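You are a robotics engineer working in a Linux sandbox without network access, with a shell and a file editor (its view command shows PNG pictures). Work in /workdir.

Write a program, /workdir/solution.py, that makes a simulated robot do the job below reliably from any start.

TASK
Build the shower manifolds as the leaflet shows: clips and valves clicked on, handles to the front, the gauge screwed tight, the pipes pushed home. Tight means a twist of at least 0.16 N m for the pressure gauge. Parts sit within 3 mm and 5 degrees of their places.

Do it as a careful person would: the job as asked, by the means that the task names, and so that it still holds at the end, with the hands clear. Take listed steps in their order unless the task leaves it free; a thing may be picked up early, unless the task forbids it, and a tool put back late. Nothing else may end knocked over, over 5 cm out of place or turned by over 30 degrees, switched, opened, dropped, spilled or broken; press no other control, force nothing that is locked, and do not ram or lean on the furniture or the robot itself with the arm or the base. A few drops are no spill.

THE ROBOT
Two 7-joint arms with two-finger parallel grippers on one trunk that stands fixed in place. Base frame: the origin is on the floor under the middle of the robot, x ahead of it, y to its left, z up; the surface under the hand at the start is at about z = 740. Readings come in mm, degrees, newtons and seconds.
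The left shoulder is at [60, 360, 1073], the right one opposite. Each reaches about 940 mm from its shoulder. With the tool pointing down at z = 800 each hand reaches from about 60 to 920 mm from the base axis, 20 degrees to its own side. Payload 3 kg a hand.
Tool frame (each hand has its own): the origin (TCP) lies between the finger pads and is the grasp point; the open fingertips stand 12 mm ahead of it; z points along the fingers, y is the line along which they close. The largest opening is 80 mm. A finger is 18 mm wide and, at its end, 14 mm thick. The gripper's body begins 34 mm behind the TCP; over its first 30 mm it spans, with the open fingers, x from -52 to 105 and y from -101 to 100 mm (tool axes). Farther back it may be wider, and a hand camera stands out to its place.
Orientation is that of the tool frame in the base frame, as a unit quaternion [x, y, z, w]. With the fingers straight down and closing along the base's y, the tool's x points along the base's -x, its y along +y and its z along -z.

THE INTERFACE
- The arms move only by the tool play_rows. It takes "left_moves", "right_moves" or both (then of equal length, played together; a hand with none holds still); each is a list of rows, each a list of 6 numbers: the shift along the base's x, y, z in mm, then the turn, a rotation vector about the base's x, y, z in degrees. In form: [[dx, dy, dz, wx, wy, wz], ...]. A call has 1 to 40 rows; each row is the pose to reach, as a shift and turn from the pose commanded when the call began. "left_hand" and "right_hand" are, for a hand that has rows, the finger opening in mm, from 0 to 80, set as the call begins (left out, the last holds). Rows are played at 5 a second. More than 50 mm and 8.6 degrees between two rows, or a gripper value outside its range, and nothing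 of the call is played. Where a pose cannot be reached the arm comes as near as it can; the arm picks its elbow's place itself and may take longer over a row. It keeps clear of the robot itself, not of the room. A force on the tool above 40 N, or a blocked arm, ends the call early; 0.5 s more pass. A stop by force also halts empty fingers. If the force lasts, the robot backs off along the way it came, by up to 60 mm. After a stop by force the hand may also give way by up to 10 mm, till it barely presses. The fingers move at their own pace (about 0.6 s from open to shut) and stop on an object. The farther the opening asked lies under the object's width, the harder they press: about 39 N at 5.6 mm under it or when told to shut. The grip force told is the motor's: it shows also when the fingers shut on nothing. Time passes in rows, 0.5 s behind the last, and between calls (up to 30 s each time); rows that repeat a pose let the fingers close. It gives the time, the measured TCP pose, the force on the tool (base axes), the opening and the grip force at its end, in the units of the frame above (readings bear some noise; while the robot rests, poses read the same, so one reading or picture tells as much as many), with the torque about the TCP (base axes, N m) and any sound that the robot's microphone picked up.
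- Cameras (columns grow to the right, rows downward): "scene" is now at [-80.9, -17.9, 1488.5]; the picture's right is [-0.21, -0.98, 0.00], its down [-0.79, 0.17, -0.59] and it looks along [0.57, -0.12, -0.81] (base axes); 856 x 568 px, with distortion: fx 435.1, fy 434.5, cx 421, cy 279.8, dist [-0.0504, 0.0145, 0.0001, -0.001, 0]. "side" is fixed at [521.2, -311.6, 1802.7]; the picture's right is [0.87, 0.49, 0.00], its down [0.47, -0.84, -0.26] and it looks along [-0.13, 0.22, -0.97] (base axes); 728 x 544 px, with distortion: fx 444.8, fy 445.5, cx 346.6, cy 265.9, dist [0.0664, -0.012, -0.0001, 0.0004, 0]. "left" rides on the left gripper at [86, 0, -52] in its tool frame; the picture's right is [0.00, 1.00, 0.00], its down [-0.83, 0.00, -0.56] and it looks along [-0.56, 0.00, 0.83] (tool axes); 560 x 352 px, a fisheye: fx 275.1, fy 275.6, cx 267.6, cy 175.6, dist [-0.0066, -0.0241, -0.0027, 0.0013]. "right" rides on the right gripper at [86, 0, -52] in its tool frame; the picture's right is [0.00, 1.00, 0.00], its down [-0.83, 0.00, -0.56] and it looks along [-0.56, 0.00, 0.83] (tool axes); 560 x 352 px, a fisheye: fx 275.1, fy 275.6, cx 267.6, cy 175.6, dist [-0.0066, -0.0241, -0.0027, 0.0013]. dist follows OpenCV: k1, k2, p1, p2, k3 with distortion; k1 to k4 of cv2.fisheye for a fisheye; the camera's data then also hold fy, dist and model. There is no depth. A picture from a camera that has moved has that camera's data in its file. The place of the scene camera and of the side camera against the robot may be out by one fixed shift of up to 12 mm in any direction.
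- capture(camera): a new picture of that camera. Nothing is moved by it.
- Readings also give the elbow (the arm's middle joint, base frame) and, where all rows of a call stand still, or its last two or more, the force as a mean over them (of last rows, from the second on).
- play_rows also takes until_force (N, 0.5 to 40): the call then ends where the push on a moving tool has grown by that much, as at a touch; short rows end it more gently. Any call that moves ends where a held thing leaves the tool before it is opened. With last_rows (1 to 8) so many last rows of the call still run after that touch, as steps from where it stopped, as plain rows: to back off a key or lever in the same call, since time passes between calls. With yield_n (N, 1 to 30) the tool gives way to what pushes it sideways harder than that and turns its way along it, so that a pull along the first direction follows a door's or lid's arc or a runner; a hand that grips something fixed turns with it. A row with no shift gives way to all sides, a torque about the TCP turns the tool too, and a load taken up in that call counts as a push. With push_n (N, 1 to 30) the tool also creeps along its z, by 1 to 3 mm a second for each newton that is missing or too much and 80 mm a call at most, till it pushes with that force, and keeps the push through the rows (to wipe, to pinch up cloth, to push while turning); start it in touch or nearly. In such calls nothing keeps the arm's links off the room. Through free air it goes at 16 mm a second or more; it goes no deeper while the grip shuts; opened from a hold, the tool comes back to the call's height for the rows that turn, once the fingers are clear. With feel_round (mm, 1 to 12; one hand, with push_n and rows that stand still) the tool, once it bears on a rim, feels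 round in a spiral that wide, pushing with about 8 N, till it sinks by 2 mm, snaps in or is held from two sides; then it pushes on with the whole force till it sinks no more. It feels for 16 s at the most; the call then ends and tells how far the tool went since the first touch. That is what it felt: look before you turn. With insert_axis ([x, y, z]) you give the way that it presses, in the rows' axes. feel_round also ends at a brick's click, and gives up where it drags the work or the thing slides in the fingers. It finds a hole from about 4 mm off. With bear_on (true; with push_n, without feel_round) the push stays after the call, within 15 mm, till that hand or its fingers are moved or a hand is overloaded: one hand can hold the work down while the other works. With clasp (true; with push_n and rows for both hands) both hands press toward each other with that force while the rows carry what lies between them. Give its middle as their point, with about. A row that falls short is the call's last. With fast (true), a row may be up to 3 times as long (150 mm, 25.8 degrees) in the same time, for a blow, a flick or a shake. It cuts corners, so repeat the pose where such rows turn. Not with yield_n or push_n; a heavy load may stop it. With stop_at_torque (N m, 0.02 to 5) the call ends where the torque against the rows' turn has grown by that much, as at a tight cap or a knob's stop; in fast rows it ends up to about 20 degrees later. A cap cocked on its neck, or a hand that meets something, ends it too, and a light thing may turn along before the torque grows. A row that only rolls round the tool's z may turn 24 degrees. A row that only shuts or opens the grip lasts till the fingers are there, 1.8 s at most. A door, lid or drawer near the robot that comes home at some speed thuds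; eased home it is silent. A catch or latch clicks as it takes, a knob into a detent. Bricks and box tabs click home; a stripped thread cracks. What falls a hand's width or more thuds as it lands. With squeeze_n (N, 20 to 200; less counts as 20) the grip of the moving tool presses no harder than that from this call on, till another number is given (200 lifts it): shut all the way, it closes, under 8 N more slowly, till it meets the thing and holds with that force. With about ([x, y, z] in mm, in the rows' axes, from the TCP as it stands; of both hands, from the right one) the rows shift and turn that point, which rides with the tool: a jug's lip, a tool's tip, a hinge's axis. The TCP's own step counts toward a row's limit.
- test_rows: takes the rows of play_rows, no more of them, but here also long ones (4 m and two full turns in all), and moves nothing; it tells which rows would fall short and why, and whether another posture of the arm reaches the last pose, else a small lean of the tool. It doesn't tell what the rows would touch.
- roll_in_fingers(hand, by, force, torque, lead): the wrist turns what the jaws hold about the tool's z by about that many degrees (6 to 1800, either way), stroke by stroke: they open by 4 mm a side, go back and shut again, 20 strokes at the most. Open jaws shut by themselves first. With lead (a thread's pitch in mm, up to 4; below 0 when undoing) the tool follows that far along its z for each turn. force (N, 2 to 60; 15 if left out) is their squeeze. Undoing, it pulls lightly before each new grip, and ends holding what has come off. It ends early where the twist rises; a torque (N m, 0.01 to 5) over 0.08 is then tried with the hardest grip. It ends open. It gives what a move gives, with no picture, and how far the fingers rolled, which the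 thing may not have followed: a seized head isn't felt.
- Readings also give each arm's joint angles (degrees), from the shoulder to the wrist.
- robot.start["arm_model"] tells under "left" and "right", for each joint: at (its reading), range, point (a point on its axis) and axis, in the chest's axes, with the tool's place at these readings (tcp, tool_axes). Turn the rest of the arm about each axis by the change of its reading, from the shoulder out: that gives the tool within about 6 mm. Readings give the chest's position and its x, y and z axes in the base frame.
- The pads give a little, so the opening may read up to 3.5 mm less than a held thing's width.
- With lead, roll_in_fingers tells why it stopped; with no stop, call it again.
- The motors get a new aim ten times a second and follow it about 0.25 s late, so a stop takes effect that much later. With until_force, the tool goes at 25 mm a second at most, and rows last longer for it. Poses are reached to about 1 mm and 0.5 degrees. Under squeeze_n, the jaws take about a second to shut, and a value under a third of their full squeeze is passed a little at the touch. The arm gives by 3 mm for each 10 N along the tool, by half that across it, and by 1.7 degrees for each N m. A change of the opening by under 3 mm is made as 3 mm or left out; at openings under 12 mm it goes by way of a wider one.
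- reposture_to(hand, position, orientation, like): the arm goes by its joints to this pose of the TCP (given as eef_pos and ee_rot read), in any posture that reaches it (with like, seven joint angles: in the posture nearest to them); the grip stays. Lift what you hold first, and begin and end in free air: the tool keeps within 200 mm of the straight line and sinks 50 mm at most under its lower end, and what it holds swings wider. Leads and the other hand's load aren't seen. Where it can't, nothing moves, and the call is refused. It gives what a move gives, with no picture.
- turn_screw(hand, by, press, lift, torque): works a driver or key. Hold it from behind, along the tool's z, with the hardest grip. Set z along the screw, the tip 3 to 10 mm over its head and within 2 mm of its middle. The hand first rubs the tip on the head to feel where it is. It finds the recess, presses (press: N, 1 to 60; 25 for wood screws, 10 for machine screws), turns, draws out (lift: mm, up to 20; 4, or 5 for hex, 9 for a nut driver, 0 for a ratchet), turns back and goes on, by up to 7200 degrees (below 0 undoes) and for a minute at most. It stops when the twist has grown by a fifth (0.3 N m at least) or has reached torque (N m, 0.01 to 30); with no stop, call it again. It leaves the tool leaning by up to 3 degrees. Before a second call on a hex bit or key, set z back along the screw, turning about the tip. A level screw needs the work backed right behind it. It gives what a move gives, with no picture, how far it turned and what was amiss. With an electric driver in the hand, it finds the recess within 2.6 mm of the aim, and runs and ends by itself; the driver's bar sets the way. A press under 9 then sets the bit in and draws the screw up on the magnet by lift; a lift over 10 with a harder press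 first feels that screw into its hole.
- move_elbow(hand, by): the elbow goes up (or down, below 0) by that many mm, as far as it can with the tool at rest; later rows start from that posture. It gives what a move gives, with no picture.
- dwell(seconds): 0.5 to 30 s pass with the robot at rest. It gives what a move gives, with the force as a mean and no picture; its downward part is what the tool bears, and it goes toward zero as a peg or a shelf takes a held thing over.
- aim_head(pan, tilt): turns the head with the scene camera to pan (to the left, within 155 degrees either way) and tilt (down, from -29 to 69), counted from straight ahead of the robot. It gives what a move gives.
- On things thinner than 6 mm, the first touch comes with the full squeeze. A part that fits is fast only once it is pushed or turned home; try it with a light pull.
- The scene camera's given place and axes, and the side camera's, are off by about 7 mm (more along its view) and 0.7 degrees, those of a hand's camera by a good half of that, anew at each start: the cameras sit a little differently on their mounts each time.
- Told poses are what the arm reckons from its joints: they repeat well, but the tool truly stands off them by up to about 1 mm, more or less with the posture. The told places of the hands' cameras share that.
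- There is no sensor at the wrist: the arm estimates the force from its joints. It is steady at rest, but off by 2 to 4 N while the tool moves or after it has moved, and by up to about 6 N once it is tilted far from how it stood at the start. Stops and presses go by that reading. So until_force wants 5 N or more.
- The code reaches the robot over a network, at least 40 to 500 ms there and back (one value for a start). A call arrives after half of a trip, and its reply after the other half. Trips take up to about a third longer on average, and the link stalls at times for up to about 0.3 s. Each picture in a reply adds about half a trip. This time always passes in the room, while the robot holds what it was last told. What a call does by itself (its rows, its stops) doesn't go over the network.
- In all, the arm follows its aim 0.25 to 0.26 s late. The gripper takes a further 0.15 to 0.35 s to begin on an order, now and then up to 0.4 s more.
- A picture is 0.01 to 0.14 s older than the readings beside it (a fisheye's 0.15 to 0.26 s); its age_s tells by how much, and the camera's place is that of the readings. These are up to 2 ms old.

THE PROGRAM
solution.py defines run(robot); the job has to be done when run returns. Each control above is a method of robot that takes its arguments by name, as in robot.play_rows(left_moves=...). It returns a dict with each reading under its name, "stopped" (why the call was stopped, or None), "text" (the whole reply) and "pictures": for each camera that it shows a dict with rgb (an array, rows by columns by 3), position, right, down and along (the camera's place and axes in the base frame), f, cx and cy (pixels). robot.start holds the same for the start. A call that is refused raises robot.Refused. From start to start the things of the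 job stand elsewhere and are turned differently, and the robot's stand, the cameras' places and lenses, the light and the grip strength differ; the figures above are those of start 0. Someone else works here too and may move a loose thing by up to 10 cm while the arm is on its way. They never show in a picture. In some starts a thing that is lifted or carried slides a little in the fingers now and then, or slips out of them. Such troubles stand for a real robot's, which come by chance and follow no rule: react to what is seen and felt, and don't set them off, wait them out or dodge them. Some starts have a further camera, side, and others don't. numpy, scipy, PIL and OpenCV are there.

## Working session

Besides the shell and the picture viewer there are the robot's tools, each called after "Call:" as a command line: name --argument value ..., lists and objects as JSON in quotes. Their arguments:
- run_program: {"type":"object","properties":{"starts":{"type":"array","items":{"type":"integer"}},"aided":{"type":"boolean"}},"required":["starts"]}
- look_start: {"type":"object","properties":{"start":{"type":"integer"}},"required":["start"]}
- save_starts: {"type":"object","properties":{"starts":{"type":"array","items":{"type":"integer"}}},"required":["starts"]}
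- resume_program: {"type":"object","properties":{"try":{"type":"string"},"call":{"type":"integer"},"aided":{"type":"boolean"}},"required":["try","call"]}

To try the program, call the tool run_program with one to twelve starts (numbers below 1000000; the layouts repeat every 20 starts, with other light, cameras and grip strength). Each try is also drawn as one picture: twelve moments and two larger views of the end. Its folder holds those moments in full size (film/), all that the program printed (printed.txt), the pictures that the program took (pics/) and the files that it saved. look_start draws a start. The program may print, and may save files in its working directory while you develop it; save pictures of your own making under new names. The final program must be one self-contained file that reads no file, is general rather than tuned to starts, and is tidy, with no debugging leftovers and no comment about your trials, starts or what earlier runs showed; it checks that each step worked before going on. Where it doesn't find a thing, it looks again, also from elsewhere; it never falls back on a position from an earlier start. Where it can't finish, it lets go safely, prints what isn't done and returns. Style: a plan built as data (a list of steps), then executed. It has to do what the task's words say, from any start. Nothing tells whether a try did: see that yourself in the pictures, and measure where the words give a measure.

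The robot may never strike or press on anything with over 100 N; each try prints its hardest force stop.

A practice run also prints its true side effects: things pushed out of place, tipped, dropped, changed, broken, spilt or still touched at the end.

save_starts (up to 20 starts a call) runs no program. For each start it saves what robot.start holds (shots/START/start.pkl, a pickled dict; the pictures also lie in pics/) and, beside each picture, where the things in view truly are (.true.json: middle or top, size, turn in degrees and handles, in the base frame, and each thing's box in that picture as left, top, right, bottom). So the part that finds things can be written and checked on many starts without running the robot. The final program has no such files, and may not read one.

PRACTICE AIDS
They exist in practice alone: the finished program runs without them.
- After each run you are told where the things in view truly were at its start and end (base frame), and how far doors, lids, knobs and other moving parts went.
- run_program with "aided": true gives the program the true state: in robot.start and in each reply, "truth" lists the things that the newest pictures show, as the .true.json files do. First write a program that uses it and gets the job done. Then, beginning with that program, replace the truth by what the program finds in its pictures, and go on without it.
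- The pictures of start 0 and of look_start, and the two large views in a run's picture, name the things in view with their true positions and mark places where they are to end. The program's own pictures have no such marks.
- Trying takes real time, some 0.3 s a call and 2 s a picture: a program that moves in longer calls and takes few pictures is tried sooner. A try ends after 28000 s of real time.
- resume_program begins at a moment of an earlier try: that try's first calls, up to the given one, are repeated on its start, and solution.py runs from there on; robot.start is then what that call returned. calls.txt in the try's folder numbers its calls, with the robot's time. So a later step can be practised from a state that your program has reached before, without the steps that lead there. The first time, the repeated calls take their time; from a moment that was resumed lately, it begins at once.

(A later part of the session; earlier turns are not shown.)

```bash
cd /workdir; cat src/e_find.py src/f_bench.py
```

```text
# ---------------------------------------------------------------- finding things

class Part:
    def __init__(self, kind, colour, pose, score=0.0):
        self.kind, self.colour, self.pose, self.score = kind, colour, pose, score
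        self.shape = SOLIDS[kind](colour)
        self.sort = (kind, colour)

    @property
    def solids(self):
        return placed(self.shape, self.pose)

    @property
    def points(self):
        return self.pose(POINTS[self.kind])

    @property
    def middle(self):
        return self.pose(MIDDLE[self.kind])

    def __str__(self):
        return f"{self.colour} {self.kind}" if self.kind in ("manifold", "valve", "pipe") else self.kind


MIDDLE = {"manifold": (0, 0, 12), "clip": (0, 0, 18), "gauge": (0, 0, 30), "valve": (0, 0, 32), "pipe": (0, 0, 45)}

def ring(radius, z, n=8):
    return [(radius * np.cos(a), radius * np.sin(a), z) for a in np.arange(n) * 2 * np.pi / n]


# Points of a part that show its colour, and points next to them that do not.
PROBES = {
    "manifold": ([(x, 0, 14) for x in (-152, -138, -124)] + [(x, y, 22) for x in (-27.5, 27.5) for y in (-7, 7)],
                 [(x, 0, 22) for x in (-170, -100, -70, 0, 60)]),
    "clip": ([(x, y, 27.5) for x in (-21, -10, 0, 10, 21) for y in (-3, 3)]
             + [(x, y, z) for x in (-23, 23) for z in (4, 11, 18) for y in (-3, 3)],
             [(x, 0, 8) for x in (-8, 8)] + [(x, 0, 28) for x in (-35, 35)]),
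    "dial": (ring(16, 45.8), ring(26, 45.8)),
    "case": (ring(19, 32), [(0, 0, 3)] + ring(34, 36, 4)),
    "standing valve": (ring(10.3, 63.8, 12) + [(x, 0, z) for x in (-20, -24) for z in (47, 42, 36)], ring(17, 63.8)),
    "lying valve": ([p for z in (4, 15, 49, 60) for p in ring(8, z, 4)] + [(-23, 0, z) for z in (20, 26, 32, 38, 44)],
                    [(5, 0, 32), (0, 0, 32), (0, 0, -10), (0, 0, 74)]),
    "pipe": ([(0, 0, z) for z in range(4, 90, 9)], ring(14, 84, 4)),
}


def rest(kind, rotation):
    """The part turned by the rotation vector, its lowest point at height 0 and its middle over the origin."""
    R = turn(rotation[0]) @ turn(rotation[1]) if len(rotation) == 2 else turn(rotation)
    depth = max(-s.pose.t[2] + (np.hypot(*s.pose.R[2, :2]) * s.half[0] + abs(s.pose.R[2, 2]) * s.half[2] if s.round
                                else np.abs(s.pose.R[2]) @ s.half) for s in placed(SOLIDS[kind]("red"), Pose(R=R)))
    middle = R @ MIDDLE[kind]
    return Pose((-middle[0], -middle[1], depth), R)


# The ways a part can rest: its pose, the turn about the vertical after which it looks the same, its probes.
RESTS = {
    "manifold": [(rest("manifold", (a, 0, 0)), 360, "manifold") for a in (0, 90, -90)],
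    "clip": [(rest("clip", w), period, "clip")
             for w, period in (((0, 0, 0), 180), ((90, 0, 0), 360), ((180, 0, 0), 180), ((0, 90, 0), 360))],
    "gauge": [(rest("gauge", (a, 0, 0)), period, probes)
              for a, period, probes in ((0, 0, "dial"), (180, 0, "case"), (90, 360, "case"), (61, 360, "dial"))],
    "valve": [(rest("valve", (0, 0, 0)), 360, "standing valve"),
              (rest("valve", ((90, 0, 0), (0, 0, 18))), 360, "lying valve")],
    "pipe": [(rest("pipe", (0, 0, 0)), 0, "pipe"), (rest("pipe", (90, 0, 0)), 180, "pipe")],
}


def colour_map(view, colour):
    """How much each pixel looks like the colour, from 0 to 1; NaN where the hand hides the room."""
    if colour not in view.maps:
        rgb = cv2.GaussianBlur(view.rgb, (0, 0), 0.7)
        r, g, b = rgb[..., 0], rgb[..., 1], rgb[..., 2]
        if colour in ("white", "black"):
            light = likeness(colour, rgb)
            out = np.clip(1.6 * cv2.morphologyEx(light, cv2.MORPH_TOPHAT, np.ones((61, 61))) - 0.4, 0, 1)
            out *= np.clip((rgb.min(2) / (rgb.max(2) + 1) - 0.58) / 0.14, 0, 1)
        elif colour == "blue":
            out = np.clip(likeness(colour, rgb) - 0.8, 0, 1)
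        elif colour == "wood":
            out = np.clip(((g - b) / (g + b + 12) - 0.07) / 0.05, 0, 1) * np.clip((g / (r + 1) - 0.6) / 0.06, 0, 1)
        elif colour == "cloth":
            out = np.clip(((r - g) / (r + g + 12) - 0.18) / 0.06, 0, 1)
        else:
            out = likeness(colour, rgb)
        if "hidden" not in view.maps:
            grid = np.stack(np.meshgrid(np.arange(0, rgb.shape[1], 4), np.arange(0, rgb.shape[0], 4)), -1) + 1.5
            hidden = cast(view.blockers, view.pose.t, view.rays(grid).reshape(-1, 3))[1].reshape(grid.shape[:2]) >= 0
            hidden = np.kron(hidden | ~view.inside(grid, 1), np.ones((4, 4), bool))
            view.maps["hidden"] = hidden[:rgb.shape[0], :rgb.shape[1]]
        view.maps[colour] = np.where(view.maps["hidden"], np.nan, out).astype(np.float32)
    return view.maps[colour]


class Grid:
    """A patch of the room, seen from above in level slices."""

    def __init__(self, views, centre, half, cell=2.0):
        self.views, self.cell, self.slices = views, cell, {}
        axes = [c + np.arange(-h, h, cell) for c, h in zip(centre, half)]
        self.xy = np.stack(np.meshgrid(*axes, indexing="ij"), -1)

    def seen(self, colour, z):
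        """The colour at this height in each view."""
        points = np.dstack([self.xy, np.full(self.xy.shape[:2], z)])
        return np.array([v.sample(v.project(points), colour_map(v, colour)) for v in self.views])

    def agreed(self, colour, z):
        """The colour at this height as far as the views agree on it."""
        key = (colour, round(z / 3))
        if key not in self.slices:
            seen = self.seen(colour, 3.0 * key[1])
            count = (~np.isnan(seen)).sum(0)
            mean = np.nansum(seen, 0) / np.maximum(count, 1)
            least = np.nan_to_num(np.fmin.reduce(seen, 0))
            self.slices[key] = ((mean + least) / 2 * np.where(count < min(2, len(seen)), 0.8, 1)).astype(np.float32)
        return self.slices[key]

    def match(self, colour, points):
        """For each place of the origin, the mean colour at the points."""
        total = np.zeros(self.xy.shape[:2], np.float32)
        n, m = total.shape
        for x, y, z in points:
            i, j = round(x / self.cell), round(y / self.cell)
            if abs(i) < n and abs(j) < m:
                total[max(0, -i):n - max(0, i), max(0, -j):m - max(0, j)] += \
                    self.agreed(colour, z)[max(0, i):n + min(0, i), max(0, j):m + min(0, j)]
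        return total / len(points)


def guesses(grid, kind, colour, floors, limit):
    """Likely poses of such parts, the best first. floors: for each height, where in the grid they may rest on it."""
    found = []
    for resting, period, probes in RESTS[kind]:
        shown, (on, off) = "white" if probes == "dial" else colour, PROBES[probes]
        best = np.zeros(grid.xy.shape[:2], np.float32)
        choice, poses = np.zeros(best.shape, int), []
        for z, where in floors:
            for yaw in np.arange(0, period or 1, 3 if kind == "manifold" else 9):
                poses.append(level((0, 0, z), yaw) @ resting)
                score = where * (grid.match(shown, poses[-1](on)) - 0.6 * grid.match(shown, poses[-1](off)))
                choice[score > best] = len(poses) - 1
                best = np.maximum(best, score)
        peaks = np.argwhere((best > 0.33) & (best == ndimage.maximum_filter(best, 9)))
        last = []
        for i, j in sorted(peaks.tolist(), key=lambda p: -best[p[0], p[1]]):
            if len(last) < limit and all(np.hypot(i - a, j - b) > 5 for a, b in last):
                last.append((i, j))
                found.append((best[i, j], poses[choice[i, j]].shifted(vec(*grid.xy[i, j], 0))))
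    return sorted(found, key=lambda f: -f[0])


def refine(part, views, others, shift=4.0, lift=2.0, lean=1.0, spin=6.0, spans=(7, 4, 3, 2)):
    """The part's pose that best meets the views, and the share of its borders that show there."""
    centre = Pose(part.middle)
    local = centre.inv() @ part.pose

    def model(x):
        solids = placed(part.shape, centre.nudged(x) @ local)
        return [(v.pose, solids) for v in views]

    near = [s for s in others if s.distance(centre.t) < 220]
    x, share, count, _ = fit(model, (shift, shift, lift, lean, lean, spin), views, near, spans)
    return centre.nudged(x) @ local, share * min(1.0, count / 40)


def find_handle(valve, views, others):
    """The valve's pose, turned about its axis to where the views show a handle beside its body."""
    points = surface_points(valve.shape[-1:], 4.0)
    body = valve.solids[:3] + [s for s in others if s.colour == valve.colour and s.distance(valve.middle) < 120]

    def shown(pose):
        total = 0.0
        for view in views:
            clear = pose(points)[cast(body, view.pose.t, unit(pose(points) - view.pose.t))[1] < 0]
            if len(clear):
                total += np.nansum(view.sample(view.project(clear), colour_map(view, valve.colour)) - 0.45)
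        return total

    if abs(valve.pose.R[2, 2]) > 0.7:
        yaws = range(0, 360, 10)
    else:
        yaws = (0, 2 * heading(valve.pose.R[2]))
    return max((valve.pose @ level((0, 0, 0), yaw) for yaw in yaws), key=shown)


def settle(part, views, others):
    """Fits a part that rests on something: level if that meets the views, else leaning."""
    if part.kind == "valve":
        part.pose = refine(part, views, others, lift=0.6, lean=0.5, spans=(7, 4))[0]
        part.pose = find_handle(part, views, others)
    pose, share = refine(part, views, others, lift=0.6, lean=0.5)
    if share < 0.85:
        part.pose = pose
        leaning, better = refine(part, views, others, lift=3.0, lean=6.0, spans=(7, 5, 3, 2))
        if better > share + 0.06:
            pose, share = leaning, better - 0.03
    part.pose = pose
    return share


def detect(views, centre, half, wanted, bench, *without):
    """The parts of the wanted sorts, {(kind, colour): number}, that the views show in a patch of the room."""
    grid, others = Grid(views, centre, half), bench.solids(*without)
    heights = bench.floor(np.dstack([grid.xy, grid.xy[..., 0]])).round(1)
    floors = [(z, ndimage.maximum_filter(heights == z, 15)) for z in np.unique(heights)]
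    rails = [(bench.table + TRAY_HEIGHT + RAIL, 1.0)]
    candidates = [(match, Part(kind, colour, pose)) for (kind, colour), number in wanted.items() for match, pose
                  in guesses(grid, kind, colour, floors + rails * (kind == "manifold"), number + 2)[:2 * number + 4]]
    found = []
    for needed in (0.75, 0.55, 0.42):
        def fits_in(part):
            taken = [s for p in found for s in p.solids] + [s for s in others if s.colour in RANK]
            return (sum(p.sort == part.sort for p in found) < wanted[part.sort]
                    and clearance(part.points[::3], taken) > -3)

        for match, part in sorted(candidates, key=lambda c: -c[0]):
            if part not in found and fits_in(part):
                part.score = settle(part, views, others + [s for p in found for s in p.solids])
                if part.score > 0.85 and match > 0.55 and fits_in(part):
                    found.append(part)
        for _, part in sorted(candidates, key=lambda c: -c[1].score - 0.3 * c[0]):
            if part not in found and part.score > needed and fits_in(part):
                found.append(part)
        candidates = [c for c in candidates if c[1].score > 0.25]
    return found


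# ---------------------------------------------------------------- the table and what is on it

STOCK = {"left": {("manifold", "red"): 1, ("manifold", "blue"): 1, ("clip", "white"): 4},
         "right": {("gauge", "black"): 1, ("valve", "red"): 2, ("valve", "blue"): 3,
                   ("pipe", "red"): 2, ("pipe", "blue"): 3}}
PEGS = [(x, y) for x in (-110, -30, 45, 120) for y in (75, 0, -75) if x < 100 or y >= 0]
FITTING_POINTS = {"left": surface_points([box("wood", (x - 5, x + 5), (-30, 105), (0, RAIL)) for x in (-56, 84)], 3.0),
                  "right": surface_points([rod("wood", 5.5, (0, 13), 2, (x, y, 0)) for x, y in PEGS], 3.0)}


def rim(half, margin, step=12.0):
    """Points round a rectangle about the origin that is wider by the margin."""
    a, b = vec(*half) + margin
    return ([(x, s * b, 0) for x in np.arange(-a, a, step) for s in (-1, 1)]
            + [(s * a, y, 0) for y in np.arange(-b, b, step) for s in (-1, 1)])


def best_place(grid, z, yaws, score):
    """The level pose at which score(turned pose), a map over the grid, is highest, and that score."""
    maps = np.array([score(level((0, 0, z), yaw)) for yaw in yaws])
    k, i, j = np.unravel_index(np.argmax(maps), maps.shape)
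    return level((*grid.xy[i, j], z), yaws[k]), float(maps[k, i, j])


def spot_plate(views, centre, half, z):
    """The plate's rough pose from its red and blue patches."""
    grid = Grid(views, centre, half, 3.0)
    inside, outside = rim((30, 20), -4) + rim((30, 20), -12), rim((30, 20), 5)

    def score(pose):
        maps = [grid.match(colour, pose(vec(x, 145, 0) + inside)) - grid.match(colour, pose(vec(x, 145, 0) + outside))
                for colour, x in ROW_X.items()]
        return np.minimum(*maps) + 0.2 * np.maximum(*maps)

    return best_place(grid, z, np.arange(-20, 21, 2), score)


def spot_tray(views, near, z):
    grid = Grid(views, near, TRAY + 130)
    inside, outside = rim(TRAY, -3) + rim(TRAY, -8), rim(TRAY, 3) + rim(TRAY, 8)
    return best_place(grid, z, np.arange(-8, 8.1, 1),
                      lambda pose: grid.match("wood", pose(inside)) - grid.match("wood", pose(outside)))


def cloth_points(views, centre, half, floor):
    """Points that fill the room which cloth takes up in all the views."""
    grid = Grid(views, centre, half, 6.0)
    for view in views:
        mask = np.nan_to_num(colour_map(view, "cloth")) > 0.5
        mask = ndimage.binary_fill_holes(ndimage.binary_closing(ndimage.binary_opening(mask), iterations=6))
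        view.maps["heap"] = np.where(view.maps["hidden"], np.nan, mask).astype(np.float32)
    points = []
    for z in np.arange(floor + 15, floor + 170, 6):
        seen = grid.seen("heap", z)
        full = ((seen > 0.5).sum(0) >= 2) & ~(seen <= 0.5).any(0)
        points += [(x, y, z) for x, y in grid.xy[ndimage.binary_opening(full)]]
    return np.array(points).reshape(-1, 3)


class Bench:
    """What is known of the things on the table."""

    def __init__(self, plate):
        self.plate, self.trays, self.clutter = plate, {}, np.zeros((0, 3))
        self.loose, self.mounted = [], []

    @property
    def table(self):
        return self.plate.t[2] - BOARD

    def boards(self):
        return [(self.plate, vec(110, 170))] + [(pose, TRAY) for pose in self.trays.values()]

    def floor(self, points):
        """The height of the table, the plate or a tray under each point."""
        z = np.full(np.shape(points)[:-1], self.table)
        for pose, half in self.boards():
            z = np.where((np.abs(pose.inv()(points)[..., :2]) < half).all(-1), pose.t[2], z)
        return z

    def solids(self, *without):
        """All that may hide a part from a camera."""
        parts = [p for p in self.loose + self.mounted if p not in without]
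        return placed(PLATE[2:], self.plate) + [s for p in parts for s in p.solids]

    def obstacles(self, *without):
        """Points on all that a hand must keep clear of."""
        points = [self.clutter, self.plate(PLATE_POINTS)]
        points += [pose(FITTING_POINTS[side]) for side, pose in self.trays.items()]
        points += [pose(rim(half, 0, 4.0)) for pose, half in self.boards()]
        return np.vstack(points + [p.points for p in self.loose + self.mounted if p not in without])

    def keep_out_behind(self, pose, depth, ys):
        """Keeps the hands off the leaflet, which leans back behind the work."""
        self.clutter = np.vstack([self.clutter, pose([(depth + 0.4 * z, y, z) for y in np.arange(*ys, 9)
                                                      for z in range(0, 300, 9)])])
```

```bash
cd /workdir; cat src/g_move.py src/h_survey.py src/i_hold.py src/j_handle.py
```

```text
# ---------------------------------------------------------------- moving about

class Space:
    """The room that one hand has, with the part that it holds."""

    def __init__(self, bench, points):
        self.bench, self.points = bench, points

    def room(self, solids, far=25.0):
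        """The least gap between the solids and anything else."""
        corners = np.vstack([s.corners() for s in solids])
        lo, hi = corners.min(0) - far, corners.max(0) + far
        near = self.points[self.points[:, 2] > lo[2]]
        near = near[((near > lo) & (near < hi)).all(1)]
        gap = min(far, float((corners[:, 2] - self.bench.floor(corners)).min()) + 3)
        return clearance(near, solids, gap) if len(near) else gap


def outfit(pose, opening, part=None, grip=None):
    """The solids of a hand at a pose, with those of the part in it."""
    return placed(hand_solids(opening), pose) + (placed(part.shape, pose @ grip) if part else [])


def raised(pose, height):
    return Pose((pose.t[0], pose.t[1], max(height, pose.t[2])), pose.R)


def facing(yaw, tilt=0.0):
    """A tool that points down, turned by yaw and leaning by tilt with its camera up."""
    return turn(yaw * EZ) @ turn(tilt * EY) @ DOWN


class Crew:
    """The robot with its two arms at the bench."""

    def __init__(self, robot):
        self.robot, self.bench = robot, None
        self.arms = {side: Arm(robot, side) for side in ("left", "right")}

    def other(self, arm):
        return self.arms["left" if arm.side == "right" else "right"]

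    def space(self, arm, *without):
        mate = self.other(arm)
        hand = surface_points(outfit(mate.pose, mate.opening, mate.part, mate.grip), 9.0)
        return Space(self.bench, np.vstack([self.bench.obstacles(*without), hand]))

    def parking(self, arm):
        x, y, _ = self.bench.plate.t
        return Pose((max(x - 30, 430), y + 450 * arm.outward, self.bench.table + 250), DOWN)

    def park(self, arm):
        if arm.goal.gap(self.parking(arm))[0] > 30:
            self.travel(arm, self.parking(arm))

    def travel(self, arm, target, opening=None, margin=14.0):
        """Up as far as needed, across, and down to the target."""
        space, start = self.space(arm), arm.goal
        width = max(arm.opening, opening or 0)
        for height in np.arange(max(start.t[2], target.t[2]), self.bench.table + 460, 15):
            way = [raised(start, height), raised(target, height)]
            poses = [p.shifted(arm.bias) for p in arm.rows_to(way, 18, 9)]
            poses = [p for p in poses if p.t[2] > height - 1]
            if all(space.room(outfit(p, width, arm.part, arm.grip), margin) >= margin for p in poses):
                break
        else:
            raise Trouble(f"no free way for the {arm.side} hand")
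        way = [p for p, end in zip(way, (start, target)) if p.gap(end)[0] > 1] + [target]
        if arm.can_follow(*way):
            why = arm.move(*way, opening=opening)
        else:
            height = max(height + 60, self.bench.table + 280)
            why = arm.move(raised(start, height), opening=opening)
            if why in (None, "short"):
                arm.reposture(raised(target, height))
                why = arm.move(target)
        if why:
            raise Trouble(f"the {arm.side} arm stopped on its way ({why})")

    def glance(self, arm, spot, distance, yaw, tilt):
        """A picture of the spot; yaw counts toward the robot's middle."""
        for more in (0, 12, -12, 24):
            pose = arm.viewpoint(spot, distance, -arm.outward * yaw, tilt + more)
            if arm.kin.solve(pose) is not None and self.space(arm).room(outfit(pose, 80)) > 15:
                self.travel(arm, pose, opening=80)
                return [arm.look()]
        log("  no viewpoint", spot, distance, yaw, tilt)  #DEV
        return []


# ---------------------------------------------------------------- looking the work over

PLATE_VIEWS = ((260, 0, 15), (230, 45, 5), (210, 90, 0), (260, 90, 28), (230, -45, 10))
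TRAY_VIEWS = ((290, 0, 12), (290, 45, 22), (280, 90, 10))
HEAP_VIEWS = ((330, 90, 30), (300, 90, -5), (320, 30, 10))


def find_plate(crew):
    """The plate's rough place, from the head's camera."""
    robot = crew.robot
    picture = robot.start["pictures"]["scene"]
    for pan, tilt in ((-10, 52), (10, 48), (-30, 48), (-10, 38)):
        view = View(picture)
        plate, score = spot_plate([view], (500, -50), (350, 550), 740 + BOARD)
        x, share, _, _ = fit(lambda x: [(view.pose, placed(PLATE, plate.nudged(x)))], (8, 8, 0, 0, 0, 4), [view])
        if score > 0.8 and share > 0.4:
            return plate.nudged(x)
        for arm in crew.arms.values():
            arm.move(raised(arm.goal, 1080), Pose((430, 520 * arm.outward, 1080), DOWN))
        robot.aim_head(pan=pan, tilt=tilt)
        picture = robot.capture(camera="scene")["pictures"]["scene"]
    raise Trouble("the mounting plate is not to be seen")


def calibrate(crew, arm):
    """Finds from pictures of the plate and the fingers how the camera sits on the hand; gives the plate's pose."""
    plate = crew.bench.plate
    views = [v for way in PLATE_VIEWS for v in crew.glance(arm, plate((0, 20, 0)), *way)]
    bare = [View(v.picture) for v in views]
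    plate = spot_plate(views[:1], plate.t[:2], (160, 230), plate.t[2])[0]
    x = fit(lambda x: [(views[0].pose, placed(PLATE, plate.nudged(x)))], (8, 8, 0, 0, 0, 4), views[:1], spans=(12, 8, 5))[0]
    plate, mount = plate.nudged(x), Pose()
    for wobble, spans in ((0, (14, 10, 7, 5)), (0.3, (4, 3, 2))):
        def model(x):
            cameras = [v.told @ mount.nudged(x[6:12]) for v in views]
            solids = placed(PLATE, plate.nudged(x[:6]))
            return ([(c.shifted(d), solids) for c, d in zip(cameras, x[12:].reshape(-1, 3))]
                    + [(c, placed(pad_solids(80), v.tool)) for c, v in zip(cameras, views)])

        sigma = [9, 9, 4, 0.1, 0.1, 2, 4, 4, 4, 0.5, 0.5, 0.5] + [wobble] * 3 * len(views)
        x, share, _, spread = fit(model, sigma, views + bare, spans=spans)
        plate, mount = plate.nudged(x[:6]), mount.nudged(x[6:12])
        log("  calibrate", arm.side, round(share, 2), plate.t, rotvec(plate.R), mount.t, rotvec(mount.R), x[12:])  #DEV
    if len(views) < 3 or share < 0.6:
        raise Trouble(f"the {arm.side} camera does not make out the plate")
    arm.mount = mount
    return plate


def survey_tray(crew, arm):
    bench = crew.bench
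    near = bench.plate((-10, 325 * arm.outward, 0))
    views = [v for way in TRAY_VIEWS for v in crew.glance(arm, near + 25 * EZ, *way)]
    tray, score = spot_tray(views, near[:2], bench.table + TRAY_HEIGHT)
    log("  tray", arm.side, tray.t, round(heading(tray.R[:, 0]), 1), round(score, 2))  #DEV
    if score > 0.3:
        bench.trays[arm.side] = tray
    else:
        tray = Pose(near, bench.plate.R)
    bench.loose += detect(views, tray.t[:2], TRAY + 55, STOCK[arm.side], bench)
    if arm.side == "left":
        behind = tray((TRAY[0] + 50, -30, 20))
        views += [v for way in HEAP_VIEWS for v in crew.glance(arm, behind, *way)]
        bench.clutter = np.vstack([bench.clutter, cloth_points(views, tray((TRAY[0] + 110, 0, 0))[:2], (130, 240), bench.table)])
    else:
        bench.keep_out_behind(tray, TRAY[0] + 15, (-60, 160))


def survey(crew):
    """Learns where the plate, the trays and the parts are."""
    left, right = crew.arms["left"], crew.arms["right"]
    bench = crew.bench = Bench(find_plate(crew))
    bench.keep_out_behind(bench.plate, 175, (-260, 140))
    crew.park(left)
    bench.plate = calibrate(crew, right)
    survey_tray(crew, right)
    crew.park(right)
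    left.shift = bench.plate.t - calibrate(crew, left).t
    left.bias = left.bias + left.shift
    survey_tray(crew, left)


# ---------------------------------------------------------------- choosing grips

class Hold:
    """A way to hold a part: the tool's pose in the part's frame and the width between the pads."""

    def __init__(self, tool, width, cost=0.0):
        self.tool, self.width, self.cost = tool, width, cost
        self.opening = min(width + 13, 80)


def mounting_holds(at, width, yaws, tilts):
    return [Hold(Pose(at, facing(yaw, tilt)), width, abs(tilt)) for yaw in yaws for tilt in tilts]


ROUND = range(0, 360, 15)
LEANS = (0, 12, -12, 24)
MOUNTING_HOLDS = {
    "manifold": mounting_holds((-14, 0, 19), 24, (0, 180), (0,)),
    "clip": mounting_holds((0, 0, 28), 51, (90, -90), LEANS),
    "gauge": mounting_holds((0, 0, 37), 50, ROUND, (0,)),
    "valve": mounting_holds((0, 0, 58), 25.4, ROUND, LEANS),
    "pipe": mounting_holds((0, 0, 78), 15.5, ROUND, LEANS),
}
ENOUGH = 6.0
LEAST = 1.5


def hand_room(space, part, pose, hold):
    """The gap round an open hand that holds the part at that pose."""
    own = clearance(hold.tool.inv()(POINTS[part.kind]), hand_solids(hold.opening), ENOUGH)
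    return min(own + 1.5, space.room(outfit(pose @ hold.tool, hold.opening), ENOUGH))


def awkwardness(arm, tool):
    """How far the hand is turned from having its camera toward the shoulder."""
    yaw = wrap(heading(-tool.R[:, 0]) + 25 * arm.outward)
    return 0.05 * abs(yaw) + 0.3 * max(abs(yaw) - 100, 0)


def reaches(arm, tool):
    return arm.kin.solve(tool) is not None and arm.kin.solve(tool.shifted(60 * EZ)) is not None


def best_of(options, room, works):
    """Of (cost, option) pairs the one that works and is best for its cost and its room."""
    best, least = None, np.inf
    for cost, option in sorted(options, key=lambda o: o[0]):
        if cost >= least:
            break
        gap = room(option)
        cost += 6 * (ENOUGH - min(gap, ENOUGH))
        if gap >= LEAST and cost < least and works(option):
            best, least = option, cost
    return best


def direct_way(crew, arm, part, seats):
    """A hold in which the arm can both take the part and mount it, with the seat that goes with it."""
    space = Space(crew.bench, crew.bench.obstacles(part))
    options = []
    for hold in MOUNTING_HOLDS[part.kind]:
        if (part.pose @ hold.tool).R[2, 2] < -0.8:
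            cost = hold.cost + awkwardness(arm, part.pose @ hold.tool)
            options += [(cost + awkwardness(arm, seat @ hold.tool), (hold, seat)) for seat in seats]
    return best_of(options, lambda o: min(hand_room(space, part, pose, o[0]) for pose in (part.pose, o[1])),
                   lambda o: all(reaches(arm, pose @ o[0].tool) for pose in (part.pose, o[1])))


# ---------------------------------------------------------------- taking and holding

def hover(part, tool):
    """The tool's pose, raised till the fingertips are well over the part."""
    return raised(tool, max(part.points[:, 2].max() + 26, tool.t[2] + 30))


def pick(crew, arm, part, hold):
    bench = crew.bench
    crew.travel(arm, hover(part, part.pose @ hold.tool), opening=hold.opening)
    pose, share = refine(part, [arm.look()], bench.solids(part), shift=3, lift=0.4, lean=0.4, spin=3)
    log("  pick", part, round(share, 2), pose(MIDDLE[part.kind]) - part.middle, rotvec(pose.R @ part.pose.R.T))  #DEV
    if share < 0.4:
        raise Trouble(f"the {part} is not where it was")
    part.pose = pose
    tool = part.pose @ hold.tool
    if arm.move(hover(part, tool), tool, step=8, until_force=9):
        raise Trouble(f"the fingers met something on their way to the {part}")
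    arm.move(opening=0, rest=0)
    if not hold.width - 5 < arm.opening < hold.width + 2.5:
        raise Trouble(f"the fingers missed the {part}")
    arm.part, arm.grip = part, hold.tool.inv()
    bench.loose.remove(part)
    if arm.move(tool.shifted(32 * EZ), step=12):
        raise Trouble(f"the {part} did not come up")


def take_aim(crew, arm, base):
    """Looks past the held part at the solids of its base. Corrects the grip; gives the base's shift."""
    view, part = arm.look(), arm.part
    centre = Pose(view.tool.t)
    spin = 4.0 if part.kind == "valve" else 0.5

    def shift(x):
        return centre.nudged(vec(*x[:3], 0, 0, x[3])) @ centre.inv()

    def grip(x):
        return Pose().nudged(x[4:]) @ arm.grip

    others = [s for s in crew.bench.solids() if all(s.pose.gap(b.pose)[0] > 0 for b in base)]
    x, share, _, spread = fit(lambda x: [(view.pose, placed(part.shape, view.tool @ grip(x)))],
                              (0, 0, 0, 0, 0.6, 0.2, 0.6, 0.15, 0.3, spin), [view], others + base, spans=(10, 6, 3, 2))
    log("  grip", round(share, 2), x[4:], spread[4:])  #DEV
    arm.grip = grip(x)
    x, share, count, spread = fit(lambda x: [(view.pose, placed(base, shift(x)))], (1, 1, 0.3, 0.15), [view],
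                                  others + placed(part.shape, view.tool @ arm.grip), spans=(6, 3, 2))
    log("  base", round(share, 2), count, x, spread)  #DEV
    return shift(x)
```

```bash
cd /workdir; cat dev/e5.py dev/e6.py dev/e7.py dev/e8.py; cat dev/lg.sh dev/dv.py dev/sheet.py
```

```text
def run(robot):
    crew=Crew(robot); survey(crew)
    for p in crew.bench.loose: log(p,p.middle,p.pose.R[2],round(heading(p.pose.R[:,0]),1),round(p.score,2))
    b=crew.bench; _pk.dump(dict(plate=(b.plate.t,b.plate.R),trays={k:(p.t,p.R) for k,p in b.trays.items()},clutter=b.clutter,arms={k:(a.mount.t,a.mount.R,a.shift) for k,a in crew.arms.items()}),open('bench.pkl','wb'))
    print(len(b.loose),b.plate.t,crew.arms['left'].shift)
STEPS=[("manifold","red",(55,0,14),-90),("manifold","blue",(-55,0,14),-90)]+[("clip","white",(x,y,13),0) for x in (55,-55) for y in (92,-92)]
def run(robot):
    robot=_Count(robot); crew=resumed(robot)
    if not crew:
        crew=Crew(robot); survey(crew); crew.k=0
    b=crew.bench
    for k in range(crew.k,4):
        crew.k=k; checkpoint(crew,k)
        kind,colour,at,yaw=STEPS[k]; arm=crew.arms['left']
        seats=[b.plate@level(at,yaw+a) for a in ((0,180) if kind=='clip' else (0,))]
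        for part in sorted([p for p in b.loose if p.sort==(kind,colour)],key=lambda p:p.middle[0]):
            way=direct_way(crew,arm,part,seats)
            if way: break
        hold,seat=way
        pick(crew,arm,part,hold)
        H=34 if kind=='manifold' else 36
        crew.travel(arm,(seat@arm.grip.inv()).shifted(H*EZ))
        for _ in range(2):
            sh=take_aim(crew,arm,placed(PLATE,b.plate))
            tool=sh@seat@arm.grip.inv()
            arm.move(tool.shifted((H-6)*EZ),rest=2)
        log('target',tool.t)
        why=arm.move(tool.shifted(-1*EZ),step=4,until_force=6,rest=2)
        for i in range(14):
            arm.move(arm.goal.shifted(-1*EZ),rest=3)
            if arm.force[2]>(12 if kind=='manifold' else 30): break
        arm.move(opening=hold.width+10,rest=0)
        arm.move(arm.goal.shifted(60*EZ)); part.pose=seat; b.mounted.append(part)
        V=[arm.look()]+crew.glance(arm,part.middle,200,45,10)
        pose,share=refine(part,V,b.solids(part),shift=2,lift=3,lean=2,spin=2)
        log('mounted',part,round(share,2),pose.t-seat.t,rotvec(pose.R@seat.R.T)); part.pose=pose; truth_near(arm,part)
    crew.k=4; checkpoint(crew,4)
def raw(arm,name,**kw):
    arm.read(getattr(arm.robot,name)(**kw)); arm.aim=arm.reading; note_move(arm,kw)
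def fetch(crew,arm,sort,seats,key=lambda p:-p.middle[1]):
    for part in sorted([p for p in crew.bench.loose if p.sort==sort],key=key):
        way=direct_way(crew,arm,part,seats)
        if way: break
    pick(crew,arm,part,way[0]); return (part,)+way
def lineup(crew,arm,seat,H,base):
    crew.travel(arm,(seat@arm.grip.inv()).shifted(H*EZ))
    tool=take_aim(crew,arm,base)@seat@arm.grip.inv(); log('target',tool.t); return tool
def done(crew,arm,part,hold,seat):
    b=crew.bench
    arm.move(opening=hold.width+10,rest=0); arm.part=None
    arm.move(arm.goal.shifted(45*EZ)); part.pose=seat; b.mounted.append(part)
    pose,share=refine(part,[arm.look()],b.solids(part),shift=.5,lift=4,lean=1,spin=2)
    log('mounted',part,round(share,2),pose.t-seat.t,rotvec(pose.R@seat.R.T)); part.pose=pose; truth_near(arm,part)
def run(robot):
    robot=_Count(robot); crew=resumed(robot); b=crew.bench; L,R=crew.arms['left'],crew.arms['right']; L.part=None
    clip=b.mounted[-1]
    top=Pose(clip.pose((0,0,30))+12*EZ,facing(90,24))
    crew.travel(L,top.shifted(12*EZ),opening=0)
    L.move(top.shifted(-2*EZ),step=3,until_force=6)
    L.move(L.goal.shifted(-12*EZ),step=1.2,until_force=20,rest=0)
    L.move(L.goal.shifted(30*EZ))
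    for y in (92,-92):
        part,hold,seat=fetch(crew,L,('clip','white'),[b.plate@level((-55,y,14.8),a) for a in (0,180)])
        tool=lineup(crew,L,seat,30,placed(PLATE,b.plate))
        L.move(tool.shifted(24*EZ),tool.shifted(-1*EZ),step=4,until_force=7)
        if y>0: L.move(push_n=22,rest=7,insert_axis=[0,0,-1]) if 0 else L.move(push_n=22,rest=7)
        else: L.move(L.goal.shifted(-10*EZ),step=1.2,until_force=20,rest=0)
        done(crew,L,part,hold,seat)
    crew.park(L)
    checkpoint(crew,'g')
    hot=b.mounted[0]
    part,hold,seat=fetch(crew,R,('gauge','black'),[hot.pose@level((55,0,28),a) for a in range(0,360,15)])
    seat=Pose(seat.t,facing(130)@hold.tool.R.T)
    tool=lineup(crew,R,seat,26,hot.solids)
    R.move(tool.shifted(18*EZ),tool,step=2,until_force=5)
    checkpoint(crew,'g2')
    for i in range(4):
        R.move(R.goal.nudged(vec(0,0,0,0,0,-55)),swing=20,push_n=6,stop_at_torque=0.12)
    raw(R,'roll_in_fingers',hand='right',by=1080,force=15,torque=0.2,lead=1.5)
    R.move(opening=70,rest=0); R.part=None
    R.move(R.goal.shifted(45*EZ)); part.pose=seat; b.mounted.append(part)
    pose,share=refine(part,[R.look()],b.solids(part),shift=.5,lift=4,lean=1,spin=0); log('gauge',share,pose.t-seat.t)
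    checkpoint(crew,'v')
def raw(arm,name,**kw):
    arm.read(getattr(arm.robot,name)(**kw)); arm.aim=arm.reading; note_move(arm,kw)
def fetch(crew,arm,sort,seats,key=lambda p:-p.middle[1]):
    for part in sorted([p for p in crew.bench.loose if p.sort==sort],key=key):
        way=direct_way(crew,arm,part,seats)
        if way: break
    pick(crew,arm,part,way[0]); return (part,)+way
def lineup(crew,arm,seat,H,base):
    crew.travel(arm,(seat@arm.grip.inv()).shifted(H*EZ))
    tool=take_aim(crew,arm,base)@seat@arm.grip.inv(); log('target',tool.t); return tool
def done(crew,arm,part,hold,seat):
    b=crew.bench
    arm.move(opening=hold.width+10,rest=0); arm.part=None
    arm.move(arm.goal.shifted(45*EZ)); part.pose=seat; b.mounted.append(part)
    pose,share=refine(part,[arm.look()],b.solids(part),shift=.5,lift=4,lean=1,spin=2)
    log('mounted',part,round(share,2),pose.t-seat.t,rotvec(pose.R@seat.R.T)); part.pose=pose; truth_near(arm,part)

def run(robot):
    robot=_Count(robot); crew=resumed(robot); b=crew.bench; L,R=crew.arms['left'],crew.arms['right']
    g=b.mounted[-1]; hot,cold=b.mounted[:2]
    tool=Pose(g.pose((0,0,40)),facing(70))
    R.reposture(tool.shifted(110*EZ)); R.move(tool.shifted(35*EZ),opening=63); R.look()
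    R.move(tool,step=8,until_force=9); R.move(opening=0,rest=0)
    roll=lambda a,**k: R.move(R.goal.nudged(vec(0,0,0,0,0,-a)),swing=12,rest=2,**k)
    roll(0)
    for a in (2,2,2,-6,-10,-30,10,10,10,5,5,5,5,5,5,5,5,10,10,10,10,10):
        roll(a)
        if 'heard' in R.reply['text']: break
    R.move(opening=66,rest=0); R.move(R.goal.shifted(45*EZ)); R.look()
    slots=[(hot,-55,'red'),(hot,0,'red'),(cold,-55,'blue'),(cold,0,'blue'),(cold,55,'blue')]
    valves=[]
    for k,(m,x,c) in enumerate(slots):
        checkpoint(crew,f'v{k}')
        if k==3: MOUNTING_HOLDS['valve']=mounting_holds((0,0,58),25.4,ROUND,(24,))
        if k==4: MOUNTING_HOLDS['valve']=mounting_holds((0,0,58),25.4,ROUND,LEANS)
        part,hold,seat=fetch(crew,R,('valve',c),[m.pose@level((x,0,28),90)])
        tool=lineup(crew,R,seat,30,m.solids)
        if k==2: tool=tool.shifted(vec(1.5,-1.5,0))
        R.move(tool.shifted(25*EZ),tool.shifted(-1*EZ),step=3,until_force=6)
        if k==0:
            for i in range(14):
                R.move(R.goal.shifted(-1.5*EZ),rest=2)
                if R.force[2]>30: break
        elif k==2: R.move(push_n=22,feel_round=3,rest=3); log(R.reply['text'][-600:])
        elif k==3:
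            try: R.move(push_n=22,rest=8,insert_axis=[0,0,-1])
            except Exception as e: log('refused',e); R.move(push_n=22,feel_round=2,rest=3,insert_axis=[0,0,-1])
        elif k==4: R.move(tool.shifted(-9*EZ),step=1.5,until_force=24,rest=0)
        else: R.move(push_n=22,rest=8)
        done(crew,R,part,hold,seat); valves.append(part)
    for k,v in enumerate(valves):
        checkpoint(crew,f'p{k}')
        part,hold,seat=fetch(crew,R,('pipe',v.colour),[v.pose@level((0,0,44),a) for a in range(0,360,30)])
        tool=lineup(crew,R,seat,30,v.solids)
        if k==2: tool=tool.shifted(vec(1.5,-1.5,0))
        R.move(tool.shifted(25*EZ),tool.shifted(-1*EZ),step=3,until_force=6)
        if k==0:
            for i in range(14):
                R.move(R.goal.shifted(-1.5*EZ),rest=2)
                if R.force[2]>30: break
        elif k==2: R.move(push_n=22,feel_round=3,rest=3); log(R.reply['text'][-600:])
        else: R.move(push_n=22,rest=8)
        if k==3: R.move(R.goal.shifted(6*EZ),step=1,until_force=6); R.move(push_n=22,rest=5)
        done(crew,R,part,hold,seat)
    checkpoint(crew,'end')
    for w in ((260,0,0),(260,60,-5),(260,-45,0)): crew.glance(R,b.plate((0,0,70)),*w)
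#!/bin/bash
cat /workdir/runs/$1/log.txt | sed -E 's/ T \[[^]]*\]//; s/ +/ /g; s/\[ /[/g; s/ \]/]/g' | cut -c1-${2:-330}
import glob,pickle,sys,os
for _f in sorted(glob.glob('/workdir/src/[a-y]_*.py')): exec(compile(open(_f).read(),_f,'exec'))
sys.path.insert(0,'/workdir/dev')
from sheet import sheet,rd
np.set_printoptions(precision=2,suppress=True,linewidth=170)
def ld(run,name,mount=None):
    p=rd(f'/workdir/runs/{run}/{name}.pkl'); v=View(p,mount); v.tool=Pose(p['tcp'],p['R']); v.opening=p['open']; v.truth=p.get('truth'); return v
def overlay(v,solids,others=(),s=3,pose=None,crop=True,g=0.8,pad=15,size=None):
    pose=pose or v.pose
    idx,u,px,n,inner=outline(v,solids,list(others)+v.blockers,pose,step=2.5)
    im=(255*(v.rgb/255)**g).astype(np.uint8)
    x0,y0,x1,y1=0,0,im.shape[1],im.shape[0]
    if crop and len(px):
        x0,y0=np.maximum(px.min(0)-pad,0).astype(int); x1,y1=(px.max(0)+pad).astype(int)
    im=im[y0:y1,x0:x1]
    if size: s=min(size/im.shape[0],size/im.shape[1])
    im=cv2.resize(im,None,fx=s,fy=s,interpolation=cv2.INTER_CUBIC)
    for q in px: cv2.circle(im,tuple((((q-[x0,y0])+0.5)*s*16-8).astype(int)),18,(0,255,0),-1,cv2.LINE_AA,4)
    return np.ascontiguousarray(im[::-1,::-1]) if v.fisheye else im
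def onz(v,uv,z):
    d=v.rays(np.array(uv,float)); return v.pose.t+d*((z-v.pose.t[2])/d[...,2])[...,None]
def ortho(v,x0,x1,y0,y1,z,s=1.0):
    X,Y=np.meshgrid(np.arange(x1,x0,-1/s),np.arange(y1,y0,-1/s),indexing='ij')
    return v.sample(v.project(np.stack([X,Y,np.full_like(X,z)],-1))).astype(np.uint8)
NOM=Pose((86,0,-52),Rotation.from_matrix(np.array([[0,1,0],[-0.8268,0,-0.5625],[-0.5625,0,0.8268]]).T).as_matrix())
_ld=ld
def ld(run,name,mount=None):
    v=_ld(run,name,mount); v.read=v.tool; v.tool=v.told@NOM.inv(); return v
log=print
_ld2=ld
def ld(run,name,mount=None):
    p=rd(f'/workdir/runs/{run}/{name}.pkl')
    if mount is None and 'mount' in p: mount=Pose(*p['mount'])
    v=_ld2(run,name,mount); v.blockers=placed(hand_solids(v.opening,1.5)[:5],v.tool); v.name=name; return v
def ldbench(run):
    d=pickle.load(open(f'/workdir/runs/{run}/bench.pkl','rb')); b=Bench(Pose(*d['plate'])); b.trays={k:Pose(*p) for k,p in d['trays'].items()}; b.clutter=d['clutter']; return b
def lds(run,*ns): return [ld(run,f'p{n:03d}') for n in ns]
import sys,pickle,numpy as np,cv2
from PIL import Image
def sheet(ims,cols,out,s=1.0):
    ims=[cv2.resize(i,None,fx=s,fy=s,interpolation=cv2.INTER_CUBIC) for i in ims]
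    h=max(i.shape[0] for i in ims); w=max(i.shape[1] for i in ims)
    W=np.zeros((h*((len(ims)+cols-1)//cols),w*cols,3),np.uint8)
    for k,i in enumerate(ims):
        if i.ndim==2: i=np.dstack([i]*3)
        W[k//cols*h:k//cols*h+i.shape[0],k%cols*w:k%cols*w+i.shape[1]]=i
    Image.fromarray(W).save(out)
def rd(f):
    p=pickle.load(open(f,'rb'))
    if isinstance(p,dict) and p.get('png') is not None: p['rgb']=cv2.imdecode(p['png'],1)
    return p
if __name__=='__main__':
    d,cols,s=sys.argv[1],int(sys.argv[2]),float(sys.argv[3])
    ims=[]
    for n in sys.argv[4:]:
        p=rd(f'{d}/{n}.pkl'); im=p['rgb']
        if p['model']=='fisheye': im=im[::-1,::-1]
        ims.append(np.ascontiguousarray(im))
    sheet(ims,cols,'/workdir/v/a.png',s)
```

View /workdir/start0/pics/000_scene.png

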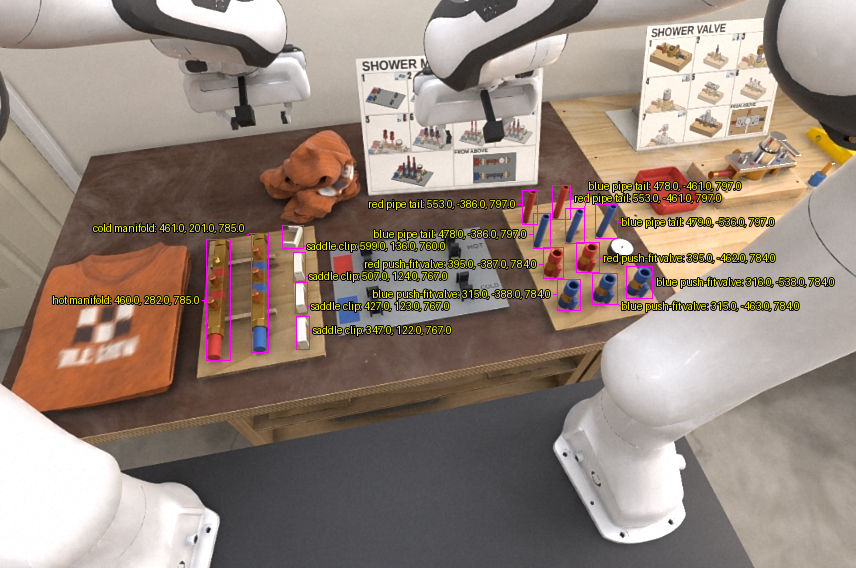

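```bash
cd /workdir; ls runs/012_start10 | head -100 | tr '\n' ' '; grep checkpoint runs/012_start10/log.txt runs/011_start10/log.txt; sed -n '/checkpoint g2/,$p' runs/011_start10/log.txt | cut -c1-420; ls v
```

```text
calls.txt ck_end.bin ck_p0.bin ck_p1.bin ck_p2.bin ck_p3.bin ck_p4.bin ck_v0.bin ck_v1.bin ck_v2.bin ck_v3.bin ck_v4.bin film film.png log.txt p049.pkl p050.pkl p051.pkl p052.pkl p053.pkl p054.pkl p055.pkl p056.pkl p057.pkl p058.pkl p059.pkl p060.pkl p061.pkl p062.pkl p063.pkl p064.pkl p065.pkl p066.pkl p067.pkl p068.pkl p069.pkl p070.pkl p071.pkl p072.pkl p073.pkl p074.pkl p075.pkl p076.pkl p077.pkl p078.pkl p079.pkl p080.pkl p081.pkl p082.pkl p083.pkl pics printed.txt solution.py runs/012_start10/log.txt:== checkpoint v0 call 264 picture 50
runs/012_start10/log.txt:== checkpoint v1 call 291 picture 53
runs/012_start10/log.txt:== checkpoint v2 call 305 picture 56
runs/012_start10/log.txt:== checkpoint v3 call 319 picture 59
runs/012_start10/log.txt:== checkpoint v4 call 333 picture 62
runs/012_start10/log.txt:== checkpoint p0 call 347 picture 65
runs/012_start10/log.txt:== checkpoint p1 call 373 picture 68
runs/012_start10/log.txt:== checkpoint p2 call 387 picture 71
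runs/012_start10/log.txt:== checkpoint p3 call 401 picture 74
runs/012_start10/log.txt:== checkpoint p4 call 417 picture 77
runs/012_start10/log.txt:== checkpoint end call 431 picture 80
runs/011_start10/log.txt:== checkpoint g call 215 picture 45
runs/011_start10/log.txt:== checkpoint g2 call 225 picture 47
runs/011_start10/log.txt:== checkpoint v call 233 picture 48
== checkpoint g2 call 225 picture 47
  [395.8] R at [ 606.1 -214.5  833.1] ypr [ 0.2  0.  74.7] err [ 0.4  0.1 -0.3] F [-0.6  0.4  4.9] T [0.06, 0.07, 0.14] op 49.2 g 37.8 q [ 17  25  -2 124   2  32 -62] {'push_n': 6, 'stop_at_torque': 0.12}  
  [397.6] R at [ 606.4 -214.8  832.8] ypr [ 0.2 -0.2 19.7] err [ 0.3 -0.3 -0.3] F [1.3 0.6 3.9] T [0.08, 0.03, -0.04] op 49.2 g 38.3 q [ 27  25 -12 124  10  31 -12] {'push_n': 6, 'stop_at_torque': 0.12}  
  [399.8] R at [ 606.6 -215.4  832.5] ypr [  0.2  -0.2 -35.6] err [ 0.2 -0.6 -0.3] F [-1.2 -1.2  4.9] T [-0.18, -0.08, -0.21] op 49.2 g 37.7 q [ 37  26 -21 124  18  32  38] {'push_n': 6, 'stop_at_torque': 0.12}  
  [401.4] R at [ 606.4 -215.5  832.4] ypr [  0.2  -0.4 -50.8] err [-0.2 -0.1 -0.1] F [0.1 0.6 2. ] T [-0.04, 0.01, -0.24] op 49.2 g 37.7 q [ 39  27 -23 124  20  32  52] {'push_n': 6, 'stop_at_torque': 0.12} stopped in row 3 (right hand): the torque grew by the amount asked; the commanded pose is now the measured one 
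  [468.6] R at [ 605.  -215.3  829.4] ypr [  -0.6    0.1 -121.5] err [0. 0. 0.] F [0.9 1.  0.2] T [-0.06, -0.12, -0.04] op 74.6 g 0.0 q [ 45  29 -30 123  25  34 119] {'hand': 'right', 'by': 1080, 'force': 15, 'torque': 0.2, 'lead': 1.5}  ['fingers rolled: 970.0', 'strokes: 6']
  [470.1] R at [ 605.  -215.3  829.4] ypr [  -0.6    0.1 -121.5] err [0. 0. 0.] F [1.  0.9 0.2] T [-0.05, -0.12, -0.06] op 69.6 g 0.1 q [ 45  29 -30 123  25  34 119] {'right_hand': 70.0}  
  [471.7] R at [ 604.3 -215.2  873.6] ypr [  -0.6    0.3 -121.4] err [-0.7  0.1 -0.8] F [ 0.5  0.3 -0.6] T [-0.1, -0.14, 0.05] op 69.6 g 0.0 q [ 55  26 -40 123  25  40 119]   
  [471.7] R picture p048 off [-0.1  0.6 -0.4] bias [ 0.3  0.7 -0.7]
gauge 0.8877551020408163 [-0.2  0.2  3.1]
== checkpoint v call 233 picture 48
a.png
b.png
c.png
scenes0.png
scenes1.png
scenes2.png
scenes3.png
scenes4.png
```

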